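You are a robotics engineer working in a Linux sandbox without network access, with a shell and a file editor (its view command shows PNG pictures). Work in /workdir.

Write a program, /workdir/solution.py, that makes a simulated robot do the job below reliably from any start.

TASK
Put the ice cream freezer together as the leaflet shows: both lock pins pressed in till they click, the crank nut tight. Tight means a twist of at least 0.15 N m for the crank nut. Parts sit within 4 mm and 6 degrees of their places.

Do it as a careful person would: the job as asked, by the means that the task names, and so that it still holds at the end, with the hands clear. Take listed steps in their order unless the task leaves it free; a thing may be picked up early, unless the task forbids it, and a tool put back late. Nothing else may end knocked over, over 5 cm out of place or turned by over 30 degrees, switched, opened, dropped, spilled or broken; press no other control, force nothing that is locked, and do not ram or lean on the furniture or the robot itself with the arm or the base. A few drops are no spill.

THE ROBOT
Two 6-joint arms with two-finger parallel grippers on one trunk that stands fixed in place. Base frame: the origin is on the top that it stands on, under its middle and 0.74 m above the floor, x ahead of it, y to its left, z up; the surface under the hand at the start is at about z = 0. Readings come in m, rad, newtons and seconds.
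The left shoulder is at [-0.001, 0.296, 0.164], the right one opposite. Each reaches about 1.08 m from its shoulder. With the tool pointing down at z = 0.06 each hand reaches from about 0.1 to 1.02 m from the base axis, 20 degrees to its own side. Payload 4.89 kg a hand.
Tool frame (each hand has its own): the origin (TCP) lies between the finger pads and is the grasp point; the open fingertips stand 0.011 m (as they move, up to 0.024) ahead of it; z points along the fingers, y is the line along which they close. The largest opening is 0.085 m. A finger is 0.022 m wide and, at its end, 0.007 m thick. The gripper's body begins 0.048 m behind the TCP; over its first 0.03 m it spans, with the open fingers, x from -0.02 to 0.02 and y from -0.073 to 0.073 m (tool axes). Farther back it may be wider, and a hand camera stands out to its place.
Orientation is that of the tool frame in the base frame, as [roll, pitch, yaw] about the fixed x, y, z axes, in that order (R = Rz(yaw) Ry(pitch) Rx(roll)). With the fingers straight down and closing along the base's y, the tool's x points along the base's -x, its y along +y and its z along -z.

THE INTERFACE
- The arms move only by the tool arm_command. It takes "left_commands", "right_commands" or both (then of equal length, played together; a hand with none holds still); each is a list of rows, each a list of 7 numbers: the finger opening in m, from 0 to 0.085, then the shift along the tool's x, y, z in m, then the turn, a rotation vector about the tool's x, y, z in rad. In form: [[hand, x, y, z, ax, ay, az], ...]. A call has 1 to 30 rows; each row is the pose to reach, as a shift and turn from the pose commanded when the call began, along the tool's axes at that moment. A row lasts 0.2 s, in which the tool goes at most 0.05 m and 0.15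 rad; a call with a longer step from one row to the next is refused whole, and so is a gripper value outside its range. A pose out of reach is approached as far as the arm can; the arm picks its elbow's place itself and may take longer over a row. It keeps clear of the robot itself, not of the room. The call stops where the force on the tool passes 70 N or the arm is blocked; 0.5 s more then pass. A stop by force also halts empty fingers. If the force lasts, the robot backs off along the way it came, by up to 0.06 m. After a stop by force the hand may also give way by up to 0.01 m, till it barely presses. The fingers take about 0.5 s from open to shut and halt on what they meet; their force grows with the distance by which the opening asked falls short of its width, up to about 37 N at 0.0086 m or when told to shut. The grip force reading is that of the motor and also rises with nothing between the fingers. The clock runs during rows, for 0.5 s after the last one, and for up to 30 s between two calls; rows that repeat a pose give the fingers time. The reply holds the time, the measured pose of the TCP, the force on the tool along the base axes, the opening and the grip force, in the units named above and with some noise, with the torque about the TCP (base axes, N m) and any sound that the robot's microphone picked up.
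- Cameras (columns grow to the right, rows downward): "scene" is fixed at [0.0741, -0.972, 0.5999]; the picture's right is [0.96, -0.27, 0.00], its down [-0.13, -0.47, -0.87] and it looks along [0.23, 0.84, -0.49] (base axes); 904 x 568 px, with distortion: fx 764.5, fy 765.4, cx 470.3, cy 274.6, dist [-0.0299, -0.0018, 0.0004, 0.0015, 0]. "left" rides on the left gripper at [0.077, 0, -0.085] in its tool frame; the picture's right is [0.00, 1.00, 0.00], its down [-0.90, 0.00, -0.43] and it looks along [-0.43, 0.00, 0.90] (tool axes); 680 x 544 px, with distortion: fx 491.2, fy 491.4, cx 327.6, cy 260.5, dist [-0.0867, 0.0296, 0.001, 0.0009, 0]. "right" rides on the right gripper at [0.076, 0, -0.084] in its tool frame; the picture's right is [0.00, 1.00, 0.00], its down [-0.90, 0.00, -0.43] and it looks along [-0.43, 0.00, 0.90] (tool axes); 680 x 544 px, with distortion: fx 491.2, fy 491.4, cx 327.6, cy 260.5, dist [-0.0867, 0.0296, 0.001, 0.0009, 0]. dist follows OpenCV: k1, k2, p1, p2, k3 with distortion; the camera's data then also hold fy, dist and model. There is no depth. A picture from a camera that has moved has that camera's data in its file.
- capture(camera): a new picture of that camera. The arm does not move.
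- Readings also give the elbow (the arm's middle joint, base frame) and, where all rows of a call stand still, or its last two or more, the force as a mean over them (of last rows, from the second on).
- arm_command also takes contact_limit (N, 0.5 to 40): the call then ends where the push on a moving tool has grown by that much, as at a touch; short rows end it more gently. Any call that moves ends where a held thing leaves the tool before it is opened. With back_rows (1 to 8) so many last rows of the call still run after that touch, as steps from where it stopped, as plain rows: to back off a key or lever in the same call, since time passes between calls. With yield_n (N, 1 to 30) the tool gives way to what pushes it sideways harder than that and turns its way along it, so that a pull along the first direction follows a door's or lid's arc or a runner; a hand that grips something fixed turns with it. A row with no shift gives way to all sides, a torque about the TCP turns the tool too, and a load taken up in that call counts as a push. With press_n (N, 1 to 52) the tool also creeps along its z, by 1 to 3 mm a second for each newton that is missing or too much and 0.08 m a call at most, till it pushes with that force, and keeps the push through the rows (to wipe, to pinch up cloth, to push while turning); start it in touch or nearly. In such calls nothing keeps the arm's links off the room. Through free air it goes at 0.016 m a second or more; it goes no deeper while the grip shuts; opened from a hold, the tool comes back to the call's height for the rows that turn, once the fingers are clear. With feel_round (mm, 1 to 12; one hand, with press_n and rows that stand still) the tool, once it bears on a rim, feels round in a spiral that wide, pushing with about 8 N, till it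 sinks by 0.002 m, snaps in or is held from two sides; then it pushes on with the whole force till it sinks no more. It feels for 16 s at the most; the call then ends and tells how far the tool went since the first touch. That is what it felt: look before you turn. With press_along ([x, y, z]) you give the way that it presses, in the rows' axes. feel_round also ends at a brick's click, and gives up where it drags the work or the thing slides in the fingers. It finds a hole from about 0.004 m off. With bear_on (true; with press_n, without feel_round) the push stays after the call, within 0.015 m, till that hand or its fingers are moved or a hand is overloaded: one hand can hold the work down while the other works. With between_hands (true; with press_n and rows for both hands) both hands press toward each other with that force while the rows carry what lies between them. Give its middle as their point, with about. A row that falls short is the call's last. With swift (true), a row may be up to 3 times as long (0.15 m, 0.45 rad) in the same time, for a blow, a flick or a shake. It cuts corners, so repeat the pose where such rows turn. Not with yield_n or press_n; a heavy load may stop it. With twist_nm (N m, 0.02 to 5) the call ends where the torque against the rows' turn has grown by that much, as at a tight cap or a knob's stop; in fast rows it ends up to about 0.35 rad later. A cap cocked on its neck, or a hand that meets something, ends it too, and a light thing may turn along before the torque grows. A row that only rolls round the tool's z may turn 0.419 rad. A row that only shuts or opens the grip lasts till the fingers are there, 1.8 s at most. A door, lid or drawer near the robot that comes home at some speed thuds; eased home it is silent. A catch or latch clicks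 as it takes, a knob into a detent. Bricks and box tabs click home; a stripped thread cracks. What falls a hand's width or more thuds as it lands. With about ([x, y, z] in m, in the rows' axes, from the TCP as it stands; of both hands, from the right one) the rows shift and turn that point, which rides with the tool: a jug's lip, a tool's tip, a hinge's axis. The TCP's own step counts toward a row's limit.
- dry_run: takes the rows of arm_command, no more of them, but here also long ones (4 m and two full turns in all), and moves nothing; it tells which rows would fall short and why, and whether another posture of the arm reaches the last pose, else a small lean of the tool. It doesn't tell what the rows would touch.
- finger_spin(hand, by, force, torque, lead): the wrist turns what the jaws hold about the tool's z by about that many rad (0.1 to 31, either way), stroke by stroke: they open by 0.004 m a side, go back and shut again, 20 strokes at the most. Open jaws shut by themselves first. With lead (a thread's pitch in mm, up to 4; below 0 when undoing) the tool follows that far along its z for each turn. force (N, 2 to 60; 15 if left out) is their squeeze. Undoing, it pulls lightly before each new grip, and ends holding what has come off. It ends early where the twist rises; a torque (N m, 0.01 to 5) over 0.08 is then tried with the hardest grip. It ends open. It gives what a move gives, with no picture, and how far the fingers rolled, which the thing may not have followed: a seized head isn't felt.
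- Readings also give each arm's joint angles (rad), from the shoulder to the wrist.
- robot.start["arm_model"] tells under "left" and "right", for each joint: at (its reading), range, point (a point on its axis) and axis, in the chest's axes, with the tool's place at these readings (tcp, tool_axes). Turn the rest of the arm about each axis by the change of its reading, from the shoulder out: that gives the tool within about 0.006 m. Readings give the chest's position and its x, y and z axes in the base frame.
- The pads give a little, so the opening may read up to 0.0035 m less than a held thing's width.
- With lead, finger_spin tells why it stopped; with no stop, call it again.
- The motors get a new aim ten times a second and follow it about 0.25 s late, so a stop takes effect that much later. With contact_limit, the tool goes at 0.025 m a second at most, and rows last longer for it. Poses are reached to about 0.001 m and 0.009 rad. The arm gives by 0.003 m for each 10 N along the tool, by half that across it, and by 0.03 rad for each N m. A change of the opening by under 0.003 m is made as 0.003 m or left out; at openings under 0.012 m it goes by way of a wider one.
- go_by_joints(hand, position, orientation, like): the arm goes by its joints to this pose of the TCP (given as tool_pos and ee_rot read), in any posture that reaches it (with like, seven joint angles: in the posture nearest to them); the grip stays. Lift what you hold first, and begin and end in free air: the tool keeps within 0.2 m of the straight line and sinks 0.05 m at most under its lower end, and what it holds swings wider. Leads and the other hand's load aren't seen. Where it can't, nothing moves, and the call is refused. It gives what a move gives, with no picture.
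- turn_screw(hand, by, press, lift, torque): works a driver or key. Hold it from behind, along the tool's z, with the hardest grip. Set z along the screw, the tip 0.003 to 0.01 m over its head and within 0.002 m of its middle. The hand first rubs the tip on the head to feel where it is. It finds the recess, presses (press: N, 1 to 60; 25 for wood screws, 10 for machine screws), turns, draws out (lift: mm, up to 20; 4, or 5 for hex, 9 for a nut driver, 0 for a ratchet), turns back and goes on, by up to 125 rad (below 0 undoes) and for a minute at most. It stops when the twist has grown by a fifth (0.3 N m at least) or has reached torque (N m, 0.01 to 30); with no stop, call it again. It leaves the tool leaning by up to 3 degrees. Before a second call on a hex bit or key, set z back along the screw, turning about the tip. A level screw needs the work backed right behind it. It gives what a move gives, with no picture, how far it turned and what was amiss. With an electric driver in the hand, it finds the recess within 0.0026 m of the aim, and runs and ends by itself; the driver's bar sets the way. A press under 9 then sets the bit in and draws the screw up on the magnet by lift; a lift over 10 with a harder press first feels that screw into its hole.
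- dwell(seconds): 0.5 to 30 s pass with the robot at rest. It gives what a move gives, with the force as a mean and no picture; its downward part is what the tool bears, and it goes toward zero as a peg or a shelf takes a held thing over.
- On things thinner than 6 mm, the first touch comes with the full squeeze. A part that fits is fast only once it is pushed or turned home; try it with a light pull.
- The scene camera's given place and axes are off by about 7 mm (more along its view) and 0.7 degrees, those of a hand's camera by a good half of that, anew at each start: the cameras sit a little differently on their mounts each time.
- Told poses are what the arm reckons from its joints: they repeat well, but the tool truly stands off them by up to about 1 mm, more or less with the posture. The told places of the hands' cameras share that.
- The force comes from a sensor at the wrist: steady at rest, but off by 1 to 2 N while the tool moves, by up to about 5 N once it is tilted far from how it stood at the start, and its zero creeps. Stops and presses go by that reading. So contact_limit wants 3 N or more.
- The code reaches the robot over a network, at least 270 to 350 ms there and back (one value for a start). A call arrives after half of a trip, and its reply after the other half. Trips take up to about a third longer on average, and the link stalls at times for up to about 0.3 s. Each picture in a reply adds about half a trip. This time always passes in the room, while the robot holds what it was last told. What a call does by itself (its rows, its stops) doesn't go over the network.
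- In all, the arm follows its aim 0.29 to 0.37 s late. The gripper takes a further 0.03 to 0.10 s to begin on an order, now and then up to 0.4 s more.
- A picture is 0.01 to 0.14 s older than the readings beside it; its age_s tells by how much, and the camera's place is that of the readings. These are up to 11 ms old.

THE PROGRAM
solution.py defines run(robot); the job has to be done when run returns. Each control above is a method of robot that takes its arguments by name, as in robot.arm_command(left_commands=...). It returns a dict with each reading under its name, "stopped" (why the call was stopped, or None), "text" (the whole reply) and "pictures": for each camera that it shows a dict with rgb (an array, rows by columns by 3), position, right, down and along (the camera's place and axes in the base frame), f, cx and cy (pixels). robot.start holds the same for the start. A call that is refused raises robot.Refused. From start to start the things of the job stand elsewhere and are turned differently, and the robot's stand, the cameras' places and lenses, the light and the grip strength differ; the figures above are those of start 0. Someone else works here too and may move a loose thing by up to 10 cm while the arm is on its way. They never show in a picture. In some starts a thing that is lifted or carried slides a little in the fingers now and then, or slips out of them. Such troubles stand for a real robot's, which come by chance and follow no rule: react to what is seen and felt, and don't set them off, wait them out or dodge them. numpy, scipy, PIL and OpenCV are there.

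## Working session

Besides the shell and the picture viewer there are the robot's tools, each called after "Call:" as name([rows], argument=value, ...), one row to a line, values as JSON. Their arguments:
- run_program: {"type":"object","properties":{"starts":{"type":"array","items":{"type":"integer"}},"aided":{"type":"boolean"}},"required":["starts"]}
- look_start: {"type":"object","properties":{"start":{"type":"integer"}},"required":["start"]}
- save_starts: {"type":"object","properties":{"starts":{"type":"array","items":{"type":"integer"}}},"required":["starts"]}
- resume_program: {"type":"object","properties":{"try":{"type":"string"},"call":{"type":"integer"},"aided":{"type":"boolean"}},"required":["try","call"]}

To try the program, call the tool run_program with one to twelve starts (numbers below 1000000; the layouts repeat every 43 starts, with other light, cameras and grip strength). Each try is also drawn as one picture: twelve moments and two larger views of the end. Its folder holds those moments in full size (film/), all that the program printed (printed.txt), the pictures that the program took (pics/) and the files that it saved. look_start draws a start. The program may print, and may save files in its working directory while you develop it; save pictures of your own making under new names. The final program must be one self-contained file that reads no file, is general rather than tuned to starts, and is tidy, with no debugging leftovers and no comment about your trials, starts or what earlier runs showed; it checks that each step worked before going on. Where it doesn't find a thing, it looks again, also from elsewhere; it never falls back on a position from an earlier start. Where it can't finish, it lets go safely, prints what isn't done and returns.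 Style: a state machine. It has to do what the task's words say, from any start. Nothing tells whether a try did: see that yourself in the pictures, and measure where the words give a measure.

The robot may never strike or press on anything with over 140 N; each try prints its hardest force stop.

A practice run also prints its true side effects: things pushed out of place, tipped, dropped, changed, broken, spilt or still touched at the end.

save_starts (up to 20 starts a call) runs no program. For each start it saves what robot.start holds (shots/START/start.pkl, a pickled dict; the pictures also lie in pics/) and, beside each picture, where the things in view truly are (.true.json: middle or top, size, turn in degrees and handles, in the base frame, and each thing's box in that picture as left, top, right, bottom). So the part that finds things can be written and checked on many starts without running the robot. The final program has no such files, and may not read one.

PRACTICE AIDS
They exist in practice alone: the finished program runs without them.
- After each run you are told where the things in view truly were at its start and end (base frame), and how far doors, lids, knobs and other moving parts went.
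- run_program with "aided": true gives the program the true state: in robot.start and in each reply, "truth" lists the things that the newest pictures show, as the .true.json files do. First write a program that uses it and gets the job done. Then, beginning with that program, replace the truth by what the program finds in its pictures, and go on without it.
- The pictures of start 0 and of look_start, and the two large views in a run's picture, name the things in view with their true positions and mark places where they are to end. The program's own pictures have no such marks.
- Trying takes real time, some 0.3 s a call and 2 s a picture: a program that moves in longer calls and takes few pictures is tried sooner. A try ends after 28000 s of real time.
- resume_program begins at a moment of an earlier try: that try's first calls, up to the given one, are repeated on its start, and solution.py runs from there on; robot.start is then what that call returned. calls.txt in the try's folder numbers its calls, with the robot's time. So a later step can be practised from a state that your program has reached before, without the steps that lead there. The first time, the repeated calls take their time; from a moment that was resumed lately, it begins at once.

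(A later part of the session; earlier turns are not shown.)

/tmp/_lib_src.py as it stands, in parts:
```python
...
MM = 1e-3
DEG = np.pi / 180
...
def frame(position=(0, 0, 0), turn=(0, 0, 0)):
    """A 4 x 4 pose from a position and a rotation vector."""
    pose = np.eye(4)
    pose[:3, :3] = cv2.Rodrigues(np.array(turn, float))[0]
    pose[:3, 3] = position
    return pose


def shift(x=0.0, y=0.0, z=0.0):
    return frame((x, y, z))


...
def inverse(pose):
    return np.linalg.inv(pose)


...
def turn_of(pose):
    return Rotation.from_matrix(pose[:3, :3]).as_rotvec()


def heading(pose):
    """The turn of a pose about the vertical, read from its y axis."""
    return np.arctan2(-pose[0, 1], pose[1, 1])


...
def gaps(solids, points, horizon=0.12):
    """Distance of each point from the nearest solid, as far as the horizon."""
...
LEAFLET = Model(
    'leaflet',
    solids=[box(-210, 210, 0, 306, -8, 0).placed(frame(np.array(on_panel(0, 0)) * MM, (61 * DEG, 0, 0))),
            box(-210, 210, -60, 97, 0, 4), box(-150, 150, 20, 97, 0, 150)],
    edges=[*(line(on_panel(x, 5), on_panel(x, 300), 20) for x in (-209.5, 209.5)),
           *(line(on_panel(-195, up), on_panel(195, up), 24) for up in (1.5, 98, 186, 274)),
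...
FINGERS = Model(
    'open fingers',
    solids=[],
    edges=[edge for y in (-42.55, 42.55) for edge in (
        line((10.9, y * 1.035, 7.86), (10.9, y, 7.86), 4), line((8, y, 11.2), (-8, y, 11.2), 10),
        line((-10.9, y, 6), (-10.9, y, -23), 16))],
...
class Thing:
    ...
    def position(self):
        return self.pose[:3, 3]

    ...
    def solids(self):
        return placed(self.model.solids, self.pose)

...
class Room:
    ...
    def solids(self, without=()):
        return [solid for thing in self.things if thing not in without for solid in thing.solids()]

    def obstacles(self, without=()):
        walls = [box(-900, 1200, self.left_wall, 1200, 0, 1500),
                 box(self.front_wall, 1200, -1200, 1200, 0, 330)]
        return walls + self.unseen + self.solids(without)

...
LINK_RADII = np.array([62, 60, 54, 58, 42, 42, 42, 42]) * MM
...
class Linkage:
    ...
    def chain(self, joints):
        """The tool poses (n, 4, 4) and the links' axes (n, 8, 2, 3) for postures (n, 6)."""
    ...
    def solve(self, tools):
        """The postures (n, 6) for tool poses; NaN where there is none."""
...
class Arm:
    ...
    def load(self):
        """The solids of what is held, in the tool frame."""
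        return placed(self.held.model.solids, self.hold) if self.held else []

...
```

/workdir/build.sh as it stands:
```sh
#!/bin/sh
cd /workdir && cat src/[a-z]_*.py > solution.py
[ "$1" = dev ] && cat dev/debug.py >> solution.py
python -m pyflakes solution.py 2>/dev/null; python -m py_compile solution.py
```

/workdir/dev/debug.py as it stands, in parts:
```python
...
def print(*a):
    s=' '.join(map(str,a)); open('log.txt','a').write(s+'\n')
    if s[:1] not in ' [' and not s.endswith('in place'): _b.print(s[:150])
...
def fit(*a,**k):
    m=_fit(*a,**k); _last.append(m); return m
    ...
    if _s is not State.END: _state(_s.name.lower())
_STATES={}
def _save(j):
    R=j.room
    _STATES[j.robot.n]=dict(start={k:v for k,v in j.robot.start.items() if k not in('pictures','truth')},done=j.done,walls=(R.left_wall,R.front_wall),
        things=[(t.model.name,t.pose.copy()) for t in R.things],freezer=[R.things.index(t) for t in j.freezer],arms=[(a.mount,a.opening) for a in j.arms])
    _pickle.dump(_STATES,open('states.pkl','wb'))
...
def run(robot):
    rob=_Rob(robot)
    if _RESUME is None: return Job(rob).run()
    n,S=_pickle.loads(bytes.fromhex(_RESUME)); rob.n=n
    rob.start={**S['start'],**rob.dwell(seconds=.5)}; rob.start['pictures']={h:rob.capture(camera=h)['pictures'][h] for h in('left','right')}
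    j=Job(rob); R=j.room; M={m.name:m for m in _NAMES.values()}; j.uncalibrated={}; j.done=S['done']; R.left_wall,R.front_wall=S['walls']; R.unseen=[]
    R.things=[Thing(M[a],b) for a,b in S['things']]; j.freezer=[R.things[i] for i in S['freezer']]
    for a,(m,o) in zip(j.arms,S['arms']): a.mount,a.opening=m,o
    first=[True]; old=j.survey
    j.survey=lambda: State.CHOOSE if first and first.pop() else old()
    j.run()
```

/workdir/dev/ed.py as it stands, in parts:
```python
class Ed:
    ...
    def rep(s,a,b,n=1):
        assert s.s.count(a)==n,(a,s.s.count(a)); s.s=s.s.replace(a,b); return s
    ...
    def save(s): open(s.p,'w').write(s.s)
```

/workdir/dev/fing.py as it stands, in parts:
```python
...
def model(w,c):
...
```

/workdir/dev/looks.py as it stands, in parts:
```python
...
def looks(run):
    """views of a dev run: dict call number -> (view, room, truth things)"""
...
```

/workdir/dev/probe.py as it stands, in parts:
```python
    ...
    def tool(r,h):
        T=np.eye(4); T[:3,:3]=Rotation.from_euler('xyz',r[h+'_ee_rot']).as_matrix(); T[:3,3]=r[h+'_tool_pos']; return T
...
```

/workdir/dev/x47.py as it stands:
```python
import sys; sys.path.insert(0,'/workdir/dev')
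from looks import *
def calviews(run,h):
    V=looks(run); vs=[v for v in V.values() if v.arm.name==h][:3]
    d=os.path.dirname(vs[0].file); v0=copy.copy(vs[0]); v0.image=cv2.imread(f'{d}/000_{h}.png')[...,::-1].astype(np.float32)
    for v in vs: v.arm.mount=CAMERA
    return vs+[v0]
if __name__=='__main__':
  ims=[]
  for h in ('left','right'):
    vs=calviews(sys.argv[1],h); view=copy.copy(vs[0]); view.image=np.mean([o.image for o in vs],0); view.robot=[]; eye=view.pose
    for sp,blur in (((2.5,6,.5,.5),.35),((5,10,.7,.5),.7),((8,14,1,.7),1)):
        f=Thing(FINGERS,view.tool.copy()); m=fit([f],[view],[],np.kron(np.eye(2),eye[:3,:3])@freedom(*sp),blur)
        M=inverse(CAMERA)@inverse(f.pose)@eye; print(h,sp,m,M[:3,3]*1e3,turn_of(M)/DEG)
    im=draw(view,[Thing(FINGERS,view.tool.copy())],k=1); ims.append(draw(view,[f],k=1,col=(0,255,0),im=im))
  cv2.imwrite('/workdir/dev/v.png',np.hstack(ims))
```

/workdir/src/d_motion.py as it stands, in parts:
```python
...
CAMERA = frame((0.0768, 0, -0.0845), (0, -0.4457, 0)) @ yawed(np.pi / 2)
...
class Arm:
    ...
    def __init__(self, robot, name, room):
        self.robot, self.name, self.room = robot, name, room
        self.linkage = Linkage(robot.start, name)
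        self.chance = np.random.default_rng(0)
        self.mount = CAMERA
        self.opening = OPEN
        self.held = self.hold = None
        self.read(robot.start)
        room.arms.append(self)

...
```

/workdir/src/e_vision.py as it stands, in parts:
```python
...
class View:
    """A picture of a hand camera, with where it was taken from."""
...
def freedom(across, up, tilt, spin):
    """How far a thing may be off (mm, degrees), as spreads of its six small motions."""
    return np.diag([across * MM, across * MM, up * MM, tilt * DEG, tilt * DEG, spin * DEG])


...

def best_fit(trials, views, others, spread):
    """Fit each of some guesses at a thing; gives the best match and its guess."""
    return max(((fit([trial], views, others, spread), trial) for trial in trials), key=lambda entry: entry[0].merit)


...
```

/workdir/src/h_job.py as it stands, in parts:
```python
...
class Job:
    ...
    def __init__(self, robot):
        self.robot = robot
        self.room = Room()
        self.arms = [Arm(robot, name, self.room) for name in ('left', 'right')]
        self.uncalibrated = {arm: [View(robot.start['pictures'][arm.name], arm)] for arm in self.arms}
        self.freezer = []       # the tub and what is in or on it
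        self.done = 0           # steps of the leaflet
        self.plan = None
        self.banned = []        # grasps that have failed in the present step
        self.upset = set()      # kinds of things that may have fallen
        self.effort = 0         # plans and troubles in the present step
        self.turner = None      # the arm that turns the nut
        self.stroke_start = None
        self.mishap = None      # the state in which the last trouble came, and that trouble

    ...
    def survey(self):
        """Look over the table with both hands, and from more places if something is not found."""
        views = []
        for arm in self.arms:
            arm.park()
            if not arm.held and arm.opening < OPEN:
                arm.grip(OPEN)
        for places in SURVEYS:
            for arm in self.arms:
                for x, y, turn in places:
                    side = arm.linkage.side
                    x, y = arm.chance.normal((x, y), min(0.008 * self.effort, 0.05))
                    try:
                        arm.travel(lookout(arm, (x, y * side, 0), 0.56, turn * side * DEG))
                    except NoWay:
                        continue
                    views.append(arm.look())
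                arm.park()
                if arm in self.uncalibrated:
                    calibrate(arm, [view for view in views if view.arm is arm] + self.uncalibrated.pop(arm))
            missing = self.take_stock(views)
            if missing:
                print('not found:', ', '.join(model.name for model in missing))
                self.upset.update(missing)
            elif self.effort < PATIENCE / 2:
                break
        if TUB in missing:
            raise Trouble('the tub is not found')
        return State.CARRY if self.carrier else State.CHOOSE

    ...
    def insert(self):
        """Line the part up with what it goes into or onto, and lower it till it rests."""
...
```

View /workdir/dev/v.png

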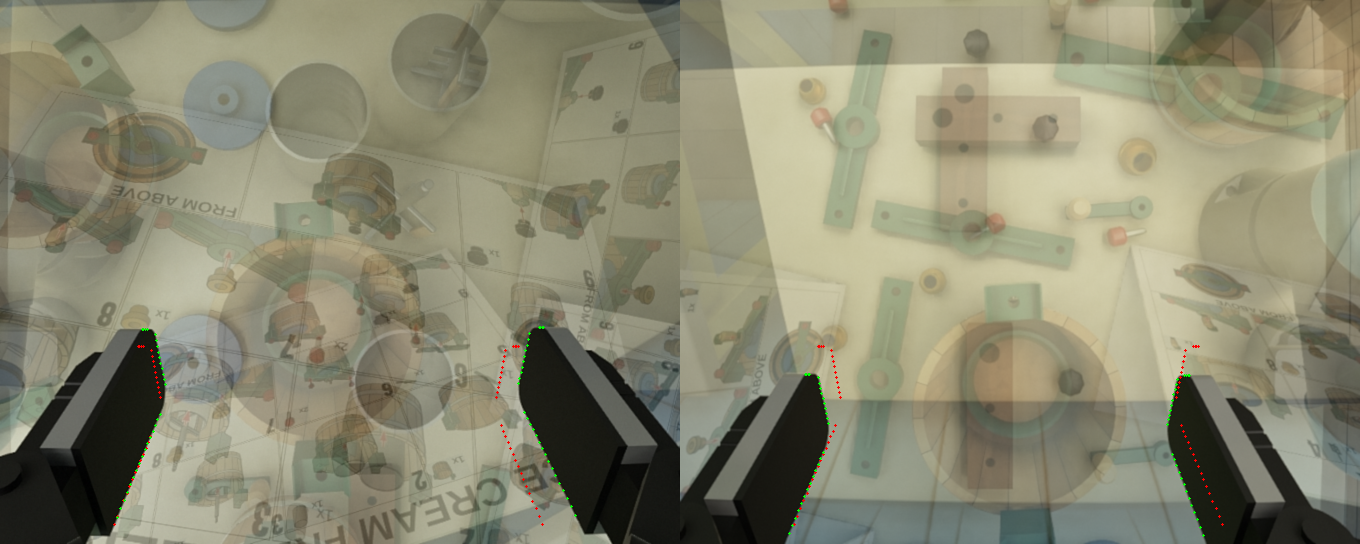

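```bash
cd /workdir && cat > /tmp/e.py <<'E'
import sys; sys.path.insert(0,'/workdir/dev')
from ed import Ed
e=Ed('src/e_vision.py')
i=e.s.index('def best_fit')
e.s=e.s[:i]+'''def best_fit(trials, views, others, spread, blur=1.0):
    """Fit each of some guesses at a thing; gives the best match and its guess."""
    tries = [(fit([trial], views, others, spread, blur), trial) for trial in trials]
    return max(tries, key=lambda entry: entry[0].merit)


def calibrate(arm, views):
    """Find where a hand's camera really sits, from where its open fingers appear."""
    view = copy.copy(views[0])
    view.image, view.robot = np.mean([other.image for other in views], 0), []
    eye = view.pose
    trials = [Thing(FINGERS, frame(eye[:3, :3] @ offset * MM) @ view.tool)
              for offset in itertools.product((-6, 0, 6), (-6, 0, 6), (-9, 0, 9))]
    spread = np.kron(np.eye(2), eye[:3, :3]) @ freedom(3, 6, 0.5, 0.5)
    match, fingers = best_fit(trials, [view], [], spread, 0.35)
    if match.share > arm.mount_share:
        arm.mount, arm.mount_share = inverse(fingers.pose) @ eye, match.share
'''
e.save()
e=Ed('src/d_motion.py')
e.rep("""        self.mount = CAMERA
""","""        self.mount, self.mount_share = CAMERA, 0.0    # where its camera sits, and how well that is known
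""")
e.save()
e=Ed('src/h_job.py')
e.rep("""        self.uncalibrated = {arm: [View(robot.start['pictures'][arm.name], arm)] for arm in self.arms}
""","""        self.first_views = [View(robot.start['pictures'][arm.name], arm) for arm in self.arms]
""")
e.rep("""                if arm in self.uncalibrated:
                    calibrate(arm, [view for view in views if view.arm is arm] + self.uncalibrated.pop(arm))
""","""                if arm.mount_share < 0.8 and not arm.held:
                    calibrate(arm, [view for view in views + self.first_views if view.arm is arm])
""")
e.save()
e=Ed('dev/debug.py')
e.rep("j.uncalibrated={}; ","")
e.rep("a.mount,a.opening=m,o","a.mount,a.opening,a.mount_share=m,o,1")
e.rep("_STATES={}\n","""_STATES={}
_cal=calibrate
def calibrate(arm,views):
    _cal(arm,views); print(f'   cal {arm.name} {arm.mount_share:.2f}',((inverse(CAMERA)@arm.mount)[:3,3]*1e3).round(1))
""")
e.save()
E
python3 /tmp/e.py; ./build.sh dev; cat > dev/x48.py <<'E'
import sys; sys.path.insert(0,'/workdir/dev')
from x47 import *
rng=np.random.default_rng(0)
for run in sys.argv[1:]:
  for h in('left','right'):
    old=looks(run); old=[v for v in old.values() if v.arm.name==h][0].arm.mount
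    vs=calviews(run,h); a=vs[0].arm; a.mount_share=0; t=time.time(); calibrate(a,vs); t=time.time()-t; M=a.mount; sh=a.mount_share; D=inverse(old)@M
    errs=[]
    for k in range(8):
        a.mount=M@frame(rng.normal(0,1,3)*(4.5,4.5,7)*MM,rng.normal(0,.35,3)*DEG); a.mount_share=0; calibrate(a,vs); E=inverse(M)@a.mount
        errs.append((np.linalg.norm(E[:3,3])*1e3,np.linalg.norm(turn_of(E))/DEG,-a.mount_share))
    print(run,h,f'{sh:.2f} {t:.1f}s vs old {np.linalg.norm(D[:3,3])*1e3:.2f}mm {np.linalg.norm(turn_of(D))/DEG:.2f}deg; perturbed worst',np.max(errs,0),flush=True)
E
export OMP_NUM_THREADS=1 OPENBLAS_NUM_THREADS=1; R=$(ls runs | grep "^050"); python3 dev/x48.py $(echo "$R" | head -6) > /tmp/a.txt & python3 dev/x48.py $(echo "$R" | tail -6) > /tmp/b.txt; wait; cat /tmp/a.txt /tmp/b.txt
```

```text
050_start104 left 0.95 0.3s vs old 0.01mm 0.00deg; perturbed worst [ 0.27  0.13 -0.95]
050_start104 right 0.94 0.2s vs old 0.02mm 0.01deg; perturbed worst [ 0.21  0.11 -0.94]
050_start112 left 0.95 0.2s vs old 0.00mm 0.00deg; perturbed worst [ 0.14  0.07 -0.95]
050_start112 right 0.94 0.2s vs old 0.02mm 0.01deg; perturbed worst [ 0.31  0.16 -0.94]
050_start47 left 0.95 0.2s vs old 0.00mm 0.00deg; perturbed worst [ 0.34  0.17 -0.94]
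050_start47 right 0.92 0.3s vs old 0.01mm 0.00deg; perturbed worst [ 0.36  0.17 -0.92]
050_start52 left 0.93 0.2s vs old 0.01mm 0.01deg; perturbed worst [ 0.24  0.13 -0.92]
050_start52 right 0.95 0.2s vs old 0.01mm 0.00deg; perturbed worst [ 0.2   0.1  -0.95]
050_start60 left 0.93 0.2s vs old 0.00mm 0.00deg; perturbed worst [ 0.11  0.05 -0.92]
050_start60 right 0.96 0.2s vs old 0.02mm 0.01deg; perturbed worst [ 0.18  0.07 -0.96]
050_start62 left 0.94 0.2s vs old 0.01mm 0.01deg; perturbed worst [ 0.23  0.12 -0.94]
050_start62 right 0.91 0.2s vs old 0.01mm 0.00deg; perturbed worst [ 0.22  0.12 -0.91]
050_start63 left 0.94 0.3s vs old 0.01mm 0.00deg; perturbed worst [ 0.18  0.09 -0.94]
050_start63 right 0.94 0.2s vs old 0.00mm 0.00deg; perturbed worst [ 0.33  0.16 -0.94]
050_start66 left 0.95 0.2s vs old 0.01mm 0.00deg; perturbed worst [ 0.21  0.1  -0.95]
050_start66 right 0.85 0.3s vs old 0.01mm 0.01deg; perturbed worst [ 0.51  0.28 -0.85]
050_start72 left 0.92 0.2s vs old 0.01mm 0.00deg; perturbed worst [ 0.21  0.11 -0.92]
050_start72 right 0.90 0.2s vs old 0.02mm 0.01deg; perturbed worst [ 0.28  0.14 -0.9 ]
050_start74 left 0.91 0.2s vs old 9.09mm 0.11deg; perturbed worst [ 0.27  0.15 -0.91]
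050_start74 right 0.94 0.2s vs old 0.02mm 0.01deg; perturbed worst [ 0.37  0.18 -0.93]
050_start92 left 0.97 0.2s vs old 0.02mm 0.01deg; perturbed worst [ 0.13  0.06 -0.97]
050_start92 right 0.96 0.2s vs old 0.02mm 0.01deg; perturbed worst [ 0.13  0.07 -0.95]
050_start99 left 0.96 0.2s vs old 0.02mm 0.01deg; perturbed worst [ 0.27  0.14 -0.96]
050_start99 right 0.95 0.2s vs old 0.01mm 0.01deg; perturbed worst [ 0.13  0.06 -0.95]
```

```bash
cd /workdir && for r in 66 72 92 104; do echo == $r; grep -B7 -A7 "do not hold\|fall short\|cannot reach\|met something" runs/050_start$r/log.txt | cut -c1-230; done
```

```text
== 66
   #242 r {'press_n': 28} z231.6 F[-4.8, -4.7, 26.9] Tz0.03 w0.0 snap 
lock pin: in place
[press #231-246 t365 cpu0] 
[choose #246-246 t365 cpu3] lock pin r* 0>0 c6.1 at [ 0.421 -0.302  0.011]
   #249 confirm  pin:(1.1,0.1,-0.2) t90.0/90 0.57/114
   #253 confirm  pin:(0.4,0.1,0.1) t90.0/90 0.55/99
[pick #246-263 t393 cpu1] 
PICK: the fingers do not hold the lock pin
[recover #263-265 t395 cpu0] 
[survey #265-291 t440 cpu7] 
[choose #291-291 t440 cpu1] lock pin r 60>-30 c1.8 at [ 0.429 -0.394  0.014]
   #294 confirm  pin:(0.3,-0.7,0.2) t90.0/90 0.60/120
[pick #291-294 t451 cpu1] 
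[choose #294-294 t451 cpu1] lock pin r 60>-30 c1.8 at [ 0.425 -0.397  0.011]
   #295 confirm  pin:(0.3,-0.7,0.3) t90.0/90 0.59/120
--
   #426 sight_held rank:(-0.1,-0.3,-0.7) t0.3/0 y-0.2 0.74/91 0.74/91 0.74/91 0.72/91 0.74/91 0.74/91 0.32/73 0.73/91 0.25/15 0.41/95 d[-0.   0.  -0.1] r[ 0.  -0.1 -0. ]
   #426 sight_freezer tub:(0.6,0.3,-0.9) t0.0/0 y0.5 sher:(0.2,0.6,-0.2) t0.4/0 y-0.3 0.54/474 0.00/0
   #435 r {'contact_limit': 6} z231.7 F[-1.5, 0.3, 1.4] Tz0.01 w0.0248  row 7 (right hand): touch; the comma
   #439 check_seat rank:(0.9,1.4,1.6) t0.3/4 y0.3 z204.5 0.66/83 disp1.4
crank: in place
[insert #420-439 t652 cpu1] 
[choose #439-439 t652 cpu0] crank nut l 0>0 c1.4 at [ 0.251 -0.436 -0.001]
   #446 dry left hand would fall short: row 11 (row 11: the arm would meet the robot's body; short by 0.004 m and 0.017 rad; no clear posture reaches the last pose from here; it does with the tool turned by [-0.227, -0.105, -0.07]
[pick #439-446 t671 cpu4] 
PICK: the left arm would fall short
[recover #446-446 t671 cpu0] 
[choose #446-446 t671 cpu1] crank nut r* -15>-15 c1.9 at [ 0.251 -0.436 -0.001]
   #453 confirm  nut:(-0.8,1.7,0.2) t0.0/0 0.94/103
   #461 confirm  nut:(-0.9,0.6,-0.3) t0.0/0 0.82/105
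[pick #446-472 t720 cpu0] 
   #473 sight_held  nut:(-0.5,0.3,0.2) t0.8/0 0.76/109 0.76/109 0.76/109 0.34/108 0.76/109 0.76/109 0.76/109 0.48/100 0.38/116 0.48/100 d[ 0.1 -0.  -0.2] r[ 0.  -0.8  0.1]
[carry #472-473 t720 cpu0] crank nut r* -15>-14 c1.9 at [ 0.25  -0.439  0.075]
== 72
   #186 check_seat idge:(-0.6,-0.1,2.3) t0.2/0 y0.0 z178.3 0.74/116 disp2.9
bridge: in place
[insert #166-186 t296 cpu1] 
[choose #186-186 t296 cpu11] lock pin r* 0>0 c3.6 at [ 0.532 -0.074  0.011]
   #191 confirm  pin:(-0.3,0.8,-0.4) t90.0/90 0.58/122
   #195 confirm  pin:(-0.9,0.9,-0.8) t90.0/90 0.67/108
[pick #186-205 t338 cpu1] 
PICK: the fingers do not hold the lock pin
[recover #205-207 t340 cpu0] 
[survey #207-235 t392 cpu11] 
[choose #235-235 t392 cpu14] lock pin r* -15>-15 c3.9 at [ 0.463 -0.06   0.011]
   #240 confirm  pin:(-0.4,0.5,-0.2) t90.0/90 0.64/107
   #244 confirm  pin:(-1.0,-0.0,-0.1) t90.0/90 0.66/99
[pick #235-255 t450 cpu1] 
   #256 sight_held  pin:(-0.8,0.4,-0.1) t90.1/90 0.64/96 0.64/96 0.64/96 0.32/96 0.30/96 0.64/96 0.64/96 0.63/96 0.42/105 0.43/97 0.40/106 d[-0.2 -0.1  0.1] r[-0.2  0.1 -0.3]
== 92
   #305 r {'contact_limit': 5} z25.2 F[0.2, 0.0, 0.7] Tz0.01 w0.0216  row 11 (right hand): touch; the comm
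   #309 confirm  pin:(-0.9,0.5,-0.8) t90.0/90 0.53/106
[set_down #298-309 t516 cpu1] 
[choose #309-309 t516 cpu1] lock pin r 60>-30 c3.0 at [ 0.519 -0.163  0.01 ]
   #314 confirm  pin:(-1.6,0.2,-0.2) t90.0/90 0.55/118
   #318 confirm  pin:(-0.8,0.5,-0.7) t90.0/90 0.58/106
[pick #309-328 t550 cpu1] 
PICK: the fingers do not hold the lock pin
[recover #328-330 t553 cpu0] 
[survey #330-358 t607 cpu6] 
[choose #358-358 t607 cpu1] lock pin r 60>-30 c2.6 at [ 0.577 -0.129  0.011]
   #361 confirm  pin:(-1.6,-0.2,-0.4) t90.0/90 0.57/118
   #365 confirm  pin:(-0.9,0.6,-0.8) t90.0/90 0.57/106
   #371 r {'contact_limit': 5} z38.8 F[1.6, 0.4, 0.1] Tz0.03 w0.036  row 16 (right hand): the arm was blocked (forearm on something outside); the command
[pick #358-371 t638 cpu1] 
PICK: the fingers met something on their way to the lock pin
[recover #371-373 t641 cpu0] 
[survey #373-400 t693 cpu7] 
[choose #400-400 t693 cpu1] lock pin l 60>-30 c3.2 at [ 0.577 -0.13   0.01 ]
   #405 confirm  pin:(-0.7,-0.3,-0.3) t90.0/90 0.66/118
   #409 confirm  pin:(-0.1,0.2,-1.0) t90.0/90 0.59/104
[pick #400-420 t735 cpu1] 
   #421 sight_held  pin:(0.4,-0.1,-0.9) t89.9/90 0.59/108 0.59/108 0.59/108 0.59/108 0.59/108 0.59/104 0.59/110 0.57/93 0.41/108 0.57/94 d[-0.1  0.1 -0.1] r[-0.3 -0.   0.1]
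== 104
   #183 check_seat idge:(-0.2,-0.1,-0.0) t0.1/0 y0.5 z176.0 0.77/109 disp0.7
bridge: in place
[insert #161-183 t296 cpu1] 
[choose #183-183 t296 cpu6] lock pin r* 0>0 c3.2 at [ 0.411 -0.08   0.011]
   #188 confirm  pin:(-0.7,1.2,0.0) t90.0/90 0.58/118
   #192 confirm  pin:(-1.0,0.8,-0.2) t90.0/90 0.75/108
[pick #183-202 t329 cpu1] 
PICK: the fingers do not hold the lock pin
[recover #202-204 t332 cpu0] 
[survey #204-232 t383 cpu10] 
[choose #232-232 t383 cpu6] lock pin r* 0>0 c3.2 at [ 0.493 -0.106  0.011]
   #235 confirm  pin:(-0.2,-0.1,0.0) t90.0/90 0.63/120
   #239 confirm  pin:(-0.2,-0.3,-0.9) t90.0/90 0.58/110
[pick #232-250 t428 cpu1] 
   #251 sight_held  pin:(0.5,-0.1,-0.5) t90.7/90 0.62/102 0.63/102 0.63/102 0.62/102 0.28/102 0.63/102 0.63/102 0.58/99 0.63/102 0.43/79 0.51/108 d[ 0.  -0.  -0.6] r[-0.  -0.7  0.1]
--
   #314 r {'contact_limit': 5} z244.9 F[-0.5, -0.1, 0.3] Tz0.02 w0.0  row 9 (right hand): touch; the comma
   #315 r {'press_n': 28} z231.9 F[-2.9, -5.6, 22.9] Tz0.0 w0.0 snap 
lock pin: in place
[press #305-318 t535 cpu0] 
[choose #318-318 t535 cpu2] lock pin l* -15>-15 c3.9 at [ 0.244 -0.376  0.01 ]
   #325 confirm  pin:(0.7,0.3,-0.1) t90.0/90 0.66/107
[pick #318-326 t558 cpu1] 
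PICK: the left arm cannot reach its goal
[recover #326-326 t558 cpu0] 
[choose #326-326 t558 cpu7] lock pin r* 60>60 c5.5 at [ 0.245 -0.377  0.011]
   #333 confirm  pin:(-0.5,-0.2,0.0) t90.0/90 0.63/113
   #337 confirm  pin:(0.2,0.0,0.4) t90.0/90 0.76/106
[pick #326-348 t604 cpu1] 
   #349 sight_held  pin:(-0.5,0.3,0.1) t89.8/90 0.64/107 0.64/107 0.64/107 0.64/107 0.64/107 0.64/107 0.46/117 0.57/98 0.48/114 0.56/99 d[-0.2  0.1  0.9] r[ 0.5  0.2 -0.1]
[carry #348-349 t604 cpu1] lock pin r* 60>60 c5.5 at [ 0.244 -0.377  0.086]
```

```bash
cd /workdir && grep "#371" runs/050_start92/log.txt; sed -n '365,373p' runs/050_start92/calls.txt; cat > dev/x49.py <<'E'
import sys; sys.path.insert(0,'/workdir/dev')
from looks import *
V=looks('050_start92'); v=V[365]; a=v.arm; R=v.room
st=pickle.load(open('runs/050_start92/states.pkl','rb')); print(st[358]['walls']); R.left_wall,R.front_wall=st[358]['walls']
for d in (0,.04,.06,.07,.075):
    T=a.tool@shift(z=d); q=a.linkage.solve(T); tools,links=a.linkage.chain(q); print(d,T[:3,3],q)
    for i in range(1,8):
        pts=np.linspace(links[0,i,0],links[0,i,1],30)
        g={t.model.name:gaps(t.solids(),pts,.3).min()-LINK_RADII[i] for t in R.things}; g['table']=pts[:,2].min()-LINK_RADII[i]; g['walls']=gaps(R.obstacles()[:2],pts,.3).min()-LINK_RADII[i]
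        k=min(g,key=g.get); print('   ',i,k,round(g[k]*1e3,1),links[0,i].round(3).tolist() if d==.07 else '')
print([(t.model.name,t.position.round(3),round(heading(t.pose)/DEG)) for t in R.things if t.model is LEAFLET])
E
python3 dev/x49.py; ls runs/050_start92/film
```

```text
   #371 r {'contact_limit': 5} z38.8 F[1.6, 0.4, 0.1] Tz0.03 w0.036  row 16 (right hand): the arm was blocked (forearm on something outside); the command
[recover #371-373 t641 cpu0] 
365 627.3 s capture
366 628.2 s dry_run
367 629.9 s arm_command
368 631.4 s arm_command
369 632.9 s arm_command
370 633.3 s dry_run
371 638.3 s arm_command
372 638.6 s dry_run
373 641.1 s arm_command
(np.float64(652.0000000000013), np.float64(788.0000000000008))
0 [ 0.51 -0.19  0.06] [[-0.15  0.67  2.61  4.11  0.84  2.6 ]]
    1 crank nut 98.0 
    2 crank nut 104.8 
    3 tub 242.0 
    4 table 67.1 
    5 table 67.1 
    6 table 59.7 
    7 bush 64.6 
0.04 [ 0.54 -0.16  0.04] [[-0.06  0.75  2.49  4.12  0.9   2.67]]
    1 crank nut 102.6 
    2 table 110.0 
    3 tub 242.0 
    4 table 44.0 
    5 table 44.0 
    6 table 36.3 
    7 pin holder 53.7 
0.06 [ 0.55 -0.15  0.03] [[-0.02  0.78  2.44  4.12  0.93  2.7 ]]
    1 table 104.0 
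    2 table 110.0 
    3 tub 242.0 
    4 table 32.9 
    5 table 32.9 
    6 table 25.1 
    7 table 51.5 
0.07 [ 0.56 -0.15  0.03] [[-0.01  0.8   2.41  4.12  0.95  2.72]]
    1 table 104.0 [[0.06, -0.382, 0.164], [0.061, -0.262, 0.164]]
    2 table 110.0 [[0.061, -0.282, 0.164], [0.365, -0.284, 0.461]]
    3 tub 242.0 [[0.364, -0.395, 0.461], [0.365, -0.275, 0.461]]
    4 table 27.5 [[0.364, -0.415, 0.461], [0.338, -0.415, 0.069]]
    5 table 27.5 [[0.338, -0.428, 0.069], [0.339, -0.288, 0.069]]
    6 table 19.6 [[0.333, -0.288, 0.062], [0.4, -0.288, 0.148]]
    7 table 46.5 [[0.388, -0.3, 0.158], [0.478, -0.218, 0.089]]
0.075 [ 0.56 -0.14  0.03] [[0.   0.81 2.4  4.12 0.95 2.72]]
    1 table 104.0 
    2 table 110.0 
    3 tub 242.0 
    4 table 24.7 
    5 table 24.7 
    6 table 16.8 
    7 table 44.0 
[('leaflet', array([0.69, 0.16, 0.  ]), -89)]
00_0s.png
01_41s.png
02_94s.png
03_138s.png
04_200s.png
05_312s.png
06_436s.png
07_666s.png
08_786s.png
09_921s.png
10_1138s.png
11_1289s.png
```

View /workdir/runs/050_start92/film.png

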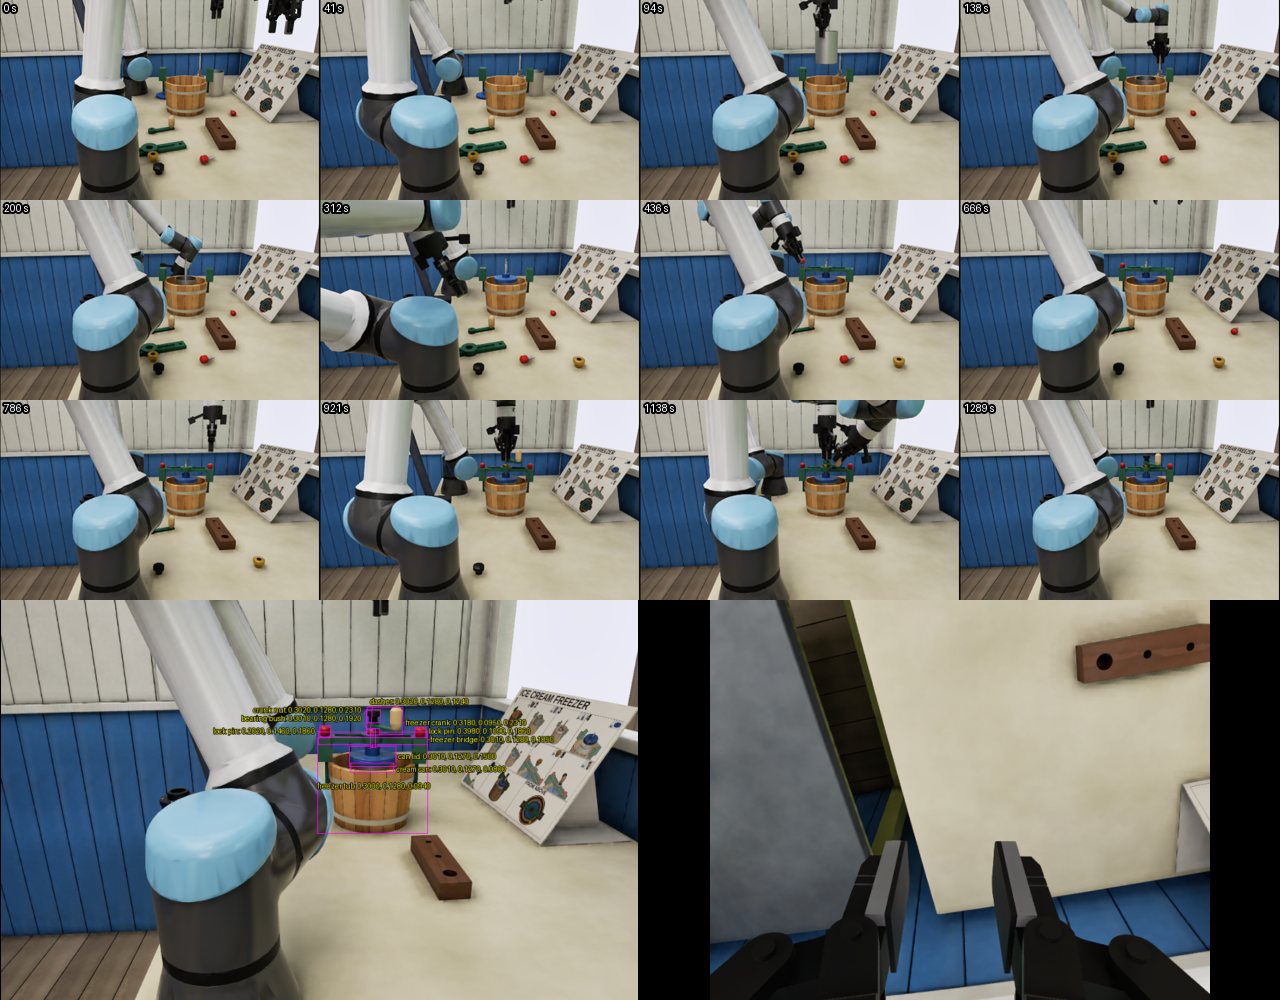

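```bash
cd /workdir && cat build.sh && wc -l src/*.py && cat src/c_arm.py
```

```text
#!/bin/sh
cd /workdir && cat src/[a-z]_*.py > solution.py
[ "$1" = dev ] && cat dev/debug.py >> solution.py
python -m pyflakes solution.py 2>/dev/null; python -m py_compile solution.py
   210 src/a_geometry.py
   233 src/b_parts.py
   190 src/c_arm.py
   241 src/d_motion.py
   169 src/e_vision.py
   174 src/f_search.py
   387 src/g_plan.py
   643 src/h_job.py
  2247 total


# ----------------------------------------------------------------------- room

@dataclass(eq=False)
class Thing:
    model: Model
    pose: np.ndarray

    @property
    def position(self):
        return self.pose[:3, 3]

    @property
    def lying(self):
        return abs(self.pose[2, 2]) < 0.7

    @property
    def bearing(self):
        """Its turn about the vertical; that of its axis if it is lying."""
        return np.arctan2(self.pose[1, 2], self.pose[0, 2]) if self.lying else heading(self.pose)

    @property
    def rest(self):
        """The way to lie that is nearest to its pose."""
        return min(self.model.rests + self.model.falls, key=lambda rest: (
            abs(rest[0] * DEG - lean(self.pose)), -self.model.resting(*rest)[2, :3] @ self.pose[2, :3]))

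    @property
    def fallen(self):
        return self.rest in self.model.falls

    def solids(self):
        return placed(self.model.solids, self.pose)

    def skin(self):
        return np.vstack([solid.skin(0.004) for solid in self.solids()])

    def outline(self, eye):
        points, tangents = self.model.outline(mapped(inverse(self.pose), eye))
        return mapped(self.pose, points), tangents @ self.pose[:3, :3].T


def carried(before, after, pose):
    """A pose that has come along with a thing, as far as the thing's symmetry lets one tell."""
    model = before.model
    if before.lying or model.period < np.pi:
        axis = np.cross(before.pose[:3, 2], after.pose[:3, 2])
        turn = unit(axis) * np.arccos(np.clip(before.pose[:3, 2] @ after.pose[:3, 2], -1, 1))
    else:
        turn = UP * wrapped(heading(after.pose) - heading(before.pose), model.period)
    return frame(after.position, turn) @ frame(-before.position) @ pose


def displacement(before, after):
    """How far any edge of a thing has moved."""
    points = before.outline(UP)[0]
    return np.linalg.norm(mapped(carried(before, after, np.eye(4)), points) - points, axis=1).max()


class Room:
    """Everything that the arms have to keep clear of."""
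    POLE = [ring(52, 0, 42), box(-105, 72, -32, 32, 0, 107), rod((0, 0, 0.1), (-0.14, 0, 0.64), 0.019),
            box(-330, -30, -90, 90, 620, 950)]

    def __init__(self):
        self.things = []
        self.arms = []
        self.left_wall, self.front_wall = 560, 720
        self.unseen = [box(140, 790, -700, 640, 0, 70), box(285, 790, -700, 640, 0, 275),
                       box(150, 285, -100, 640, 0, 215)]

    def solids(self, without=()):
        return [solid for thing in self.things if thing not in without for solid in thing.solids()]

    def obstacles(self, without=()):
        walls = [box(-900, 1200, self.left_wall, 1200, 0, 1500),
                 box(self.front_wall, 1200, -1200, 1200, 0, 330)]
        return walls + self.unseen + self.solids(without)

    def all_of(self, model):
        return [thing for thing in self.things if thing.model is model]


# ------------------------------------------------------------ an arm's geometry

OPEN = 0.085
PAD = 0.011
LINK_RADII = np.array([62, 60, 54, 58, 42, 42, 42, 42]) * MM
LINK_POINTS = [0, 4, 12, 4, 12, 5, 4, 5]


def fingertip(width):
    """How far the fingertips stand ahead of the TCP at an opening."""
    return 0.0109 + np.sqrt(0.057 ** 2 - (width / 2 - 0.0052) ** 2) - np.sqrt(0.057 ** 2 - 0.0373 ** 2)


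def hand_balls(width):
    """Balls (x, y, z, radius) that cover the gripper and its camera, in the tool frame."""
    tip, pad, spread = fingertip(width) / MM, width / 2 / MM, width / OPEN
    joint = np.array([pad + 25.7, tip - 51])
    knuckle = np.array([55 + 7 * spread, -63 - 24 * spread])
    side = [(x, pad + y, tip - z, 0) for x in (-11, -4, 4, 11) for y in (0, 7.5) for z in (0, 7, 16, 30)]
    for x in (-1, 1):
        side += [(7 * x, pad + 8.5, tip - 13, 5), (7 * x, pad + 14, tip - 30, 7), (13 * x, *joint, 8),
                 (13 * x, *(joint + (13, -77)) / 2, 7), (20 * x, 25, -48, 0), (20 * x, 4, -48, 0),
                 (10 * x, 4, -48, 0)]
    side += [(0, *knuckle, 14), (0, *(joint + knuckle) / 2, 14), (0, 22, -74, 26), (0, 1, -48, 0)]
    body = [(0, 0, -92, 42), (50, 0, -115, 28), (85, 0, -102, 36)]
    return np.vstack([side, np.array(side) * (1, -1, 1, 1), body]) * MM


def hand_solids(width):
    """The gripper and its camera as boxes, in the tool frame."""
    tip, pad = fingertip(width) / MM, width / 2 / MM
    return [box(-38, 38, -40, 40, -142, -78), box(-20, 20, -70, 70, -95, -48)] + [
        part for s in (1, -1) for part in (
            box(-11.3, 11.3, s * pad, s * (pad + 8), tip - 38, tip + 0.3),
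            box(-14, 14, s * (pad + 5), s * (pad + 14), tip - 38, tip - 5),
            box(-14, 14, s * (pad + 5), s * (pad + 24), tip - 45, tip - 19),
            box(-21, 21, s * (pad / 2 + 4), s * (pad + 35), -52, tip - 41))]


def link_gaps(points, links, radii):
    """Distance of points (n, k, 3) from the nearest of some capsules (n, m, 2, 3)."""
    result = np.inf
    for (start, end), radius in zip(links.transpose(1, 2, 0, 3), radii):
        way, offsets = (end - start)[:, None], points - start[:, None]
        share = np.clip((offsets * way).sum(-1) / (way * way).sum(-1), 0, 1)
        result = np.minimum(result, np.linalg.norm(offsets - share[..., None] * way, axis=-1) - radius)
    return result


class Linkage:
    """Kinematics of one arm with its elbow up, for many postures at once."""

    def __init__(self, start, name):
        model = start['arm_model'][name]
        self.side = 1 if name == 'left' else -1
        self.shoulder = np.array(model['point'][0]) + start['chest position']
        self.limits = np.delete(np.array(model['range']), 2, 0) + (0.07, -0.07)
        self.limits[2], self.limits[4] = (0.4, 2.74), (0.4, 2.7)

    def compass(self, bearing):
        """Level unit vectors: ahead along the arm, to its left, and toward its wrist's side."""
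        ahead = np.stack([np.cos(bearing), np.sin(bearing), 0 * bearing], 1)
        left = np.cross(UP, ahead)
        return ahead, left, -self.side * left

    def chain(self, joints):
        """The tool poses (n, 4, 4) and the links' axes (n, 8, 2, 3) for postures (n, 6)."""
        pan, lift, bend, nod, swing, roll = np.atleast_2d(joints).T[:, :, None]
        ahead, left, inward = self.compass(-self.side * pan[:, 0])
        shoulder = self.shoulder + 0 * ahead
        elbow = shoulder + 0.007 * inward + 0.425 * (np.sin(lift) * ahead + np.cos(lift) * UP)
        first = elbow + 0.392 * (np.sin(lift + bend) * ahead + np.cos(lift + bend) * UP)
        out = np.cos(lift + bend - nod) * ahead - np.sin(lift + bend - nod) * UP
        second = first + 0.127 * inward
        third = second + 0.1 * out
        z = np.sin(swing) * np.cross(left, out) + np.cos(swing) * inward
        x = self.side * np.sin(roll) * np.cross(z, out) - np.cos(roll) * out
        tools = np.tile(np.eye(4), (len(x), 1, 1))
        tools[:, :3] = np.stack([x, np.cross(z, x), z, third + 0.242 * z], 2)
        links = [(shoulder * (1, 1, 0), shoulder + 0.02 * UP),
                 (shoulder + 0.038 * inward, shoulder + 0.158 * inward),
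                 (shoulder + 0.138 * inward, elbow + 0.131 * inward),
                 (elbow + 0.02 * inward, elbow + 0.14 * inward), (elbow, first),
                 (first - 0.013 * inward, second), (second - 0.01 * out, third),
                 (third - 0.02 * z, third + 0.12 * z)]
        return tools, np.array(links).transpose(2, 0, 1, 3)

    def solve(self, tools):
        """The postures (n, 6) for tool poses; NaN where there is none."""
        tools = np.reshape(tools, (-1, 4, 4))
        x, z = tools[:, :3, 0], tools[:, :3, 2]
        wrist = tools[:, :3, 3] - 0.242 * z - self.shoulder
        with np.errstate(invalid='ignore', divide='ignore'):
            bearing = (np.arctan2(wrist[:, 1], wrist[:, 0])
                       + self.side * np.arcsin(0.134 / np.hypot(wrist[:, 0], wrist[:, 1])))
            ahead, left, inward = self.compass(bearing)
            swing = np.arccos((z * inward).sum(1))
            out = unit(np.cross(z, left))
            dip = np.arctan2(-out[:, 2], (out * ahead).sum(1))
            far, high = (wrist * ahead).sum(1) - 0.1 * np.cos(dip), wrist[:, 2] + 0.1 * np.sin(dip)
            bend = np.arccos((far ** 2 + high ** 2 - 0.425 ** 2 - 0.392 ** 2) / (2 * 0.425 * 0.392))
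            lift = np.arctan2(far, high) - np.arctan2(0.392 * np.sin(bend), 0.425 + 0.392 * np.cos(bend))
            roll = np.arctan2(self.side * (x * np.cross(z, out)).sum(1), -(x * out).sum(1))
        joints = np.stack([-self.side * bearing, lift, bend, lift + bend - dip, swing, roll], 1)
        joints[~((joints > self.limits[:, 0]) & (joints < self.limits[:, 1])).all(1)] = np.nan
        return joints
```

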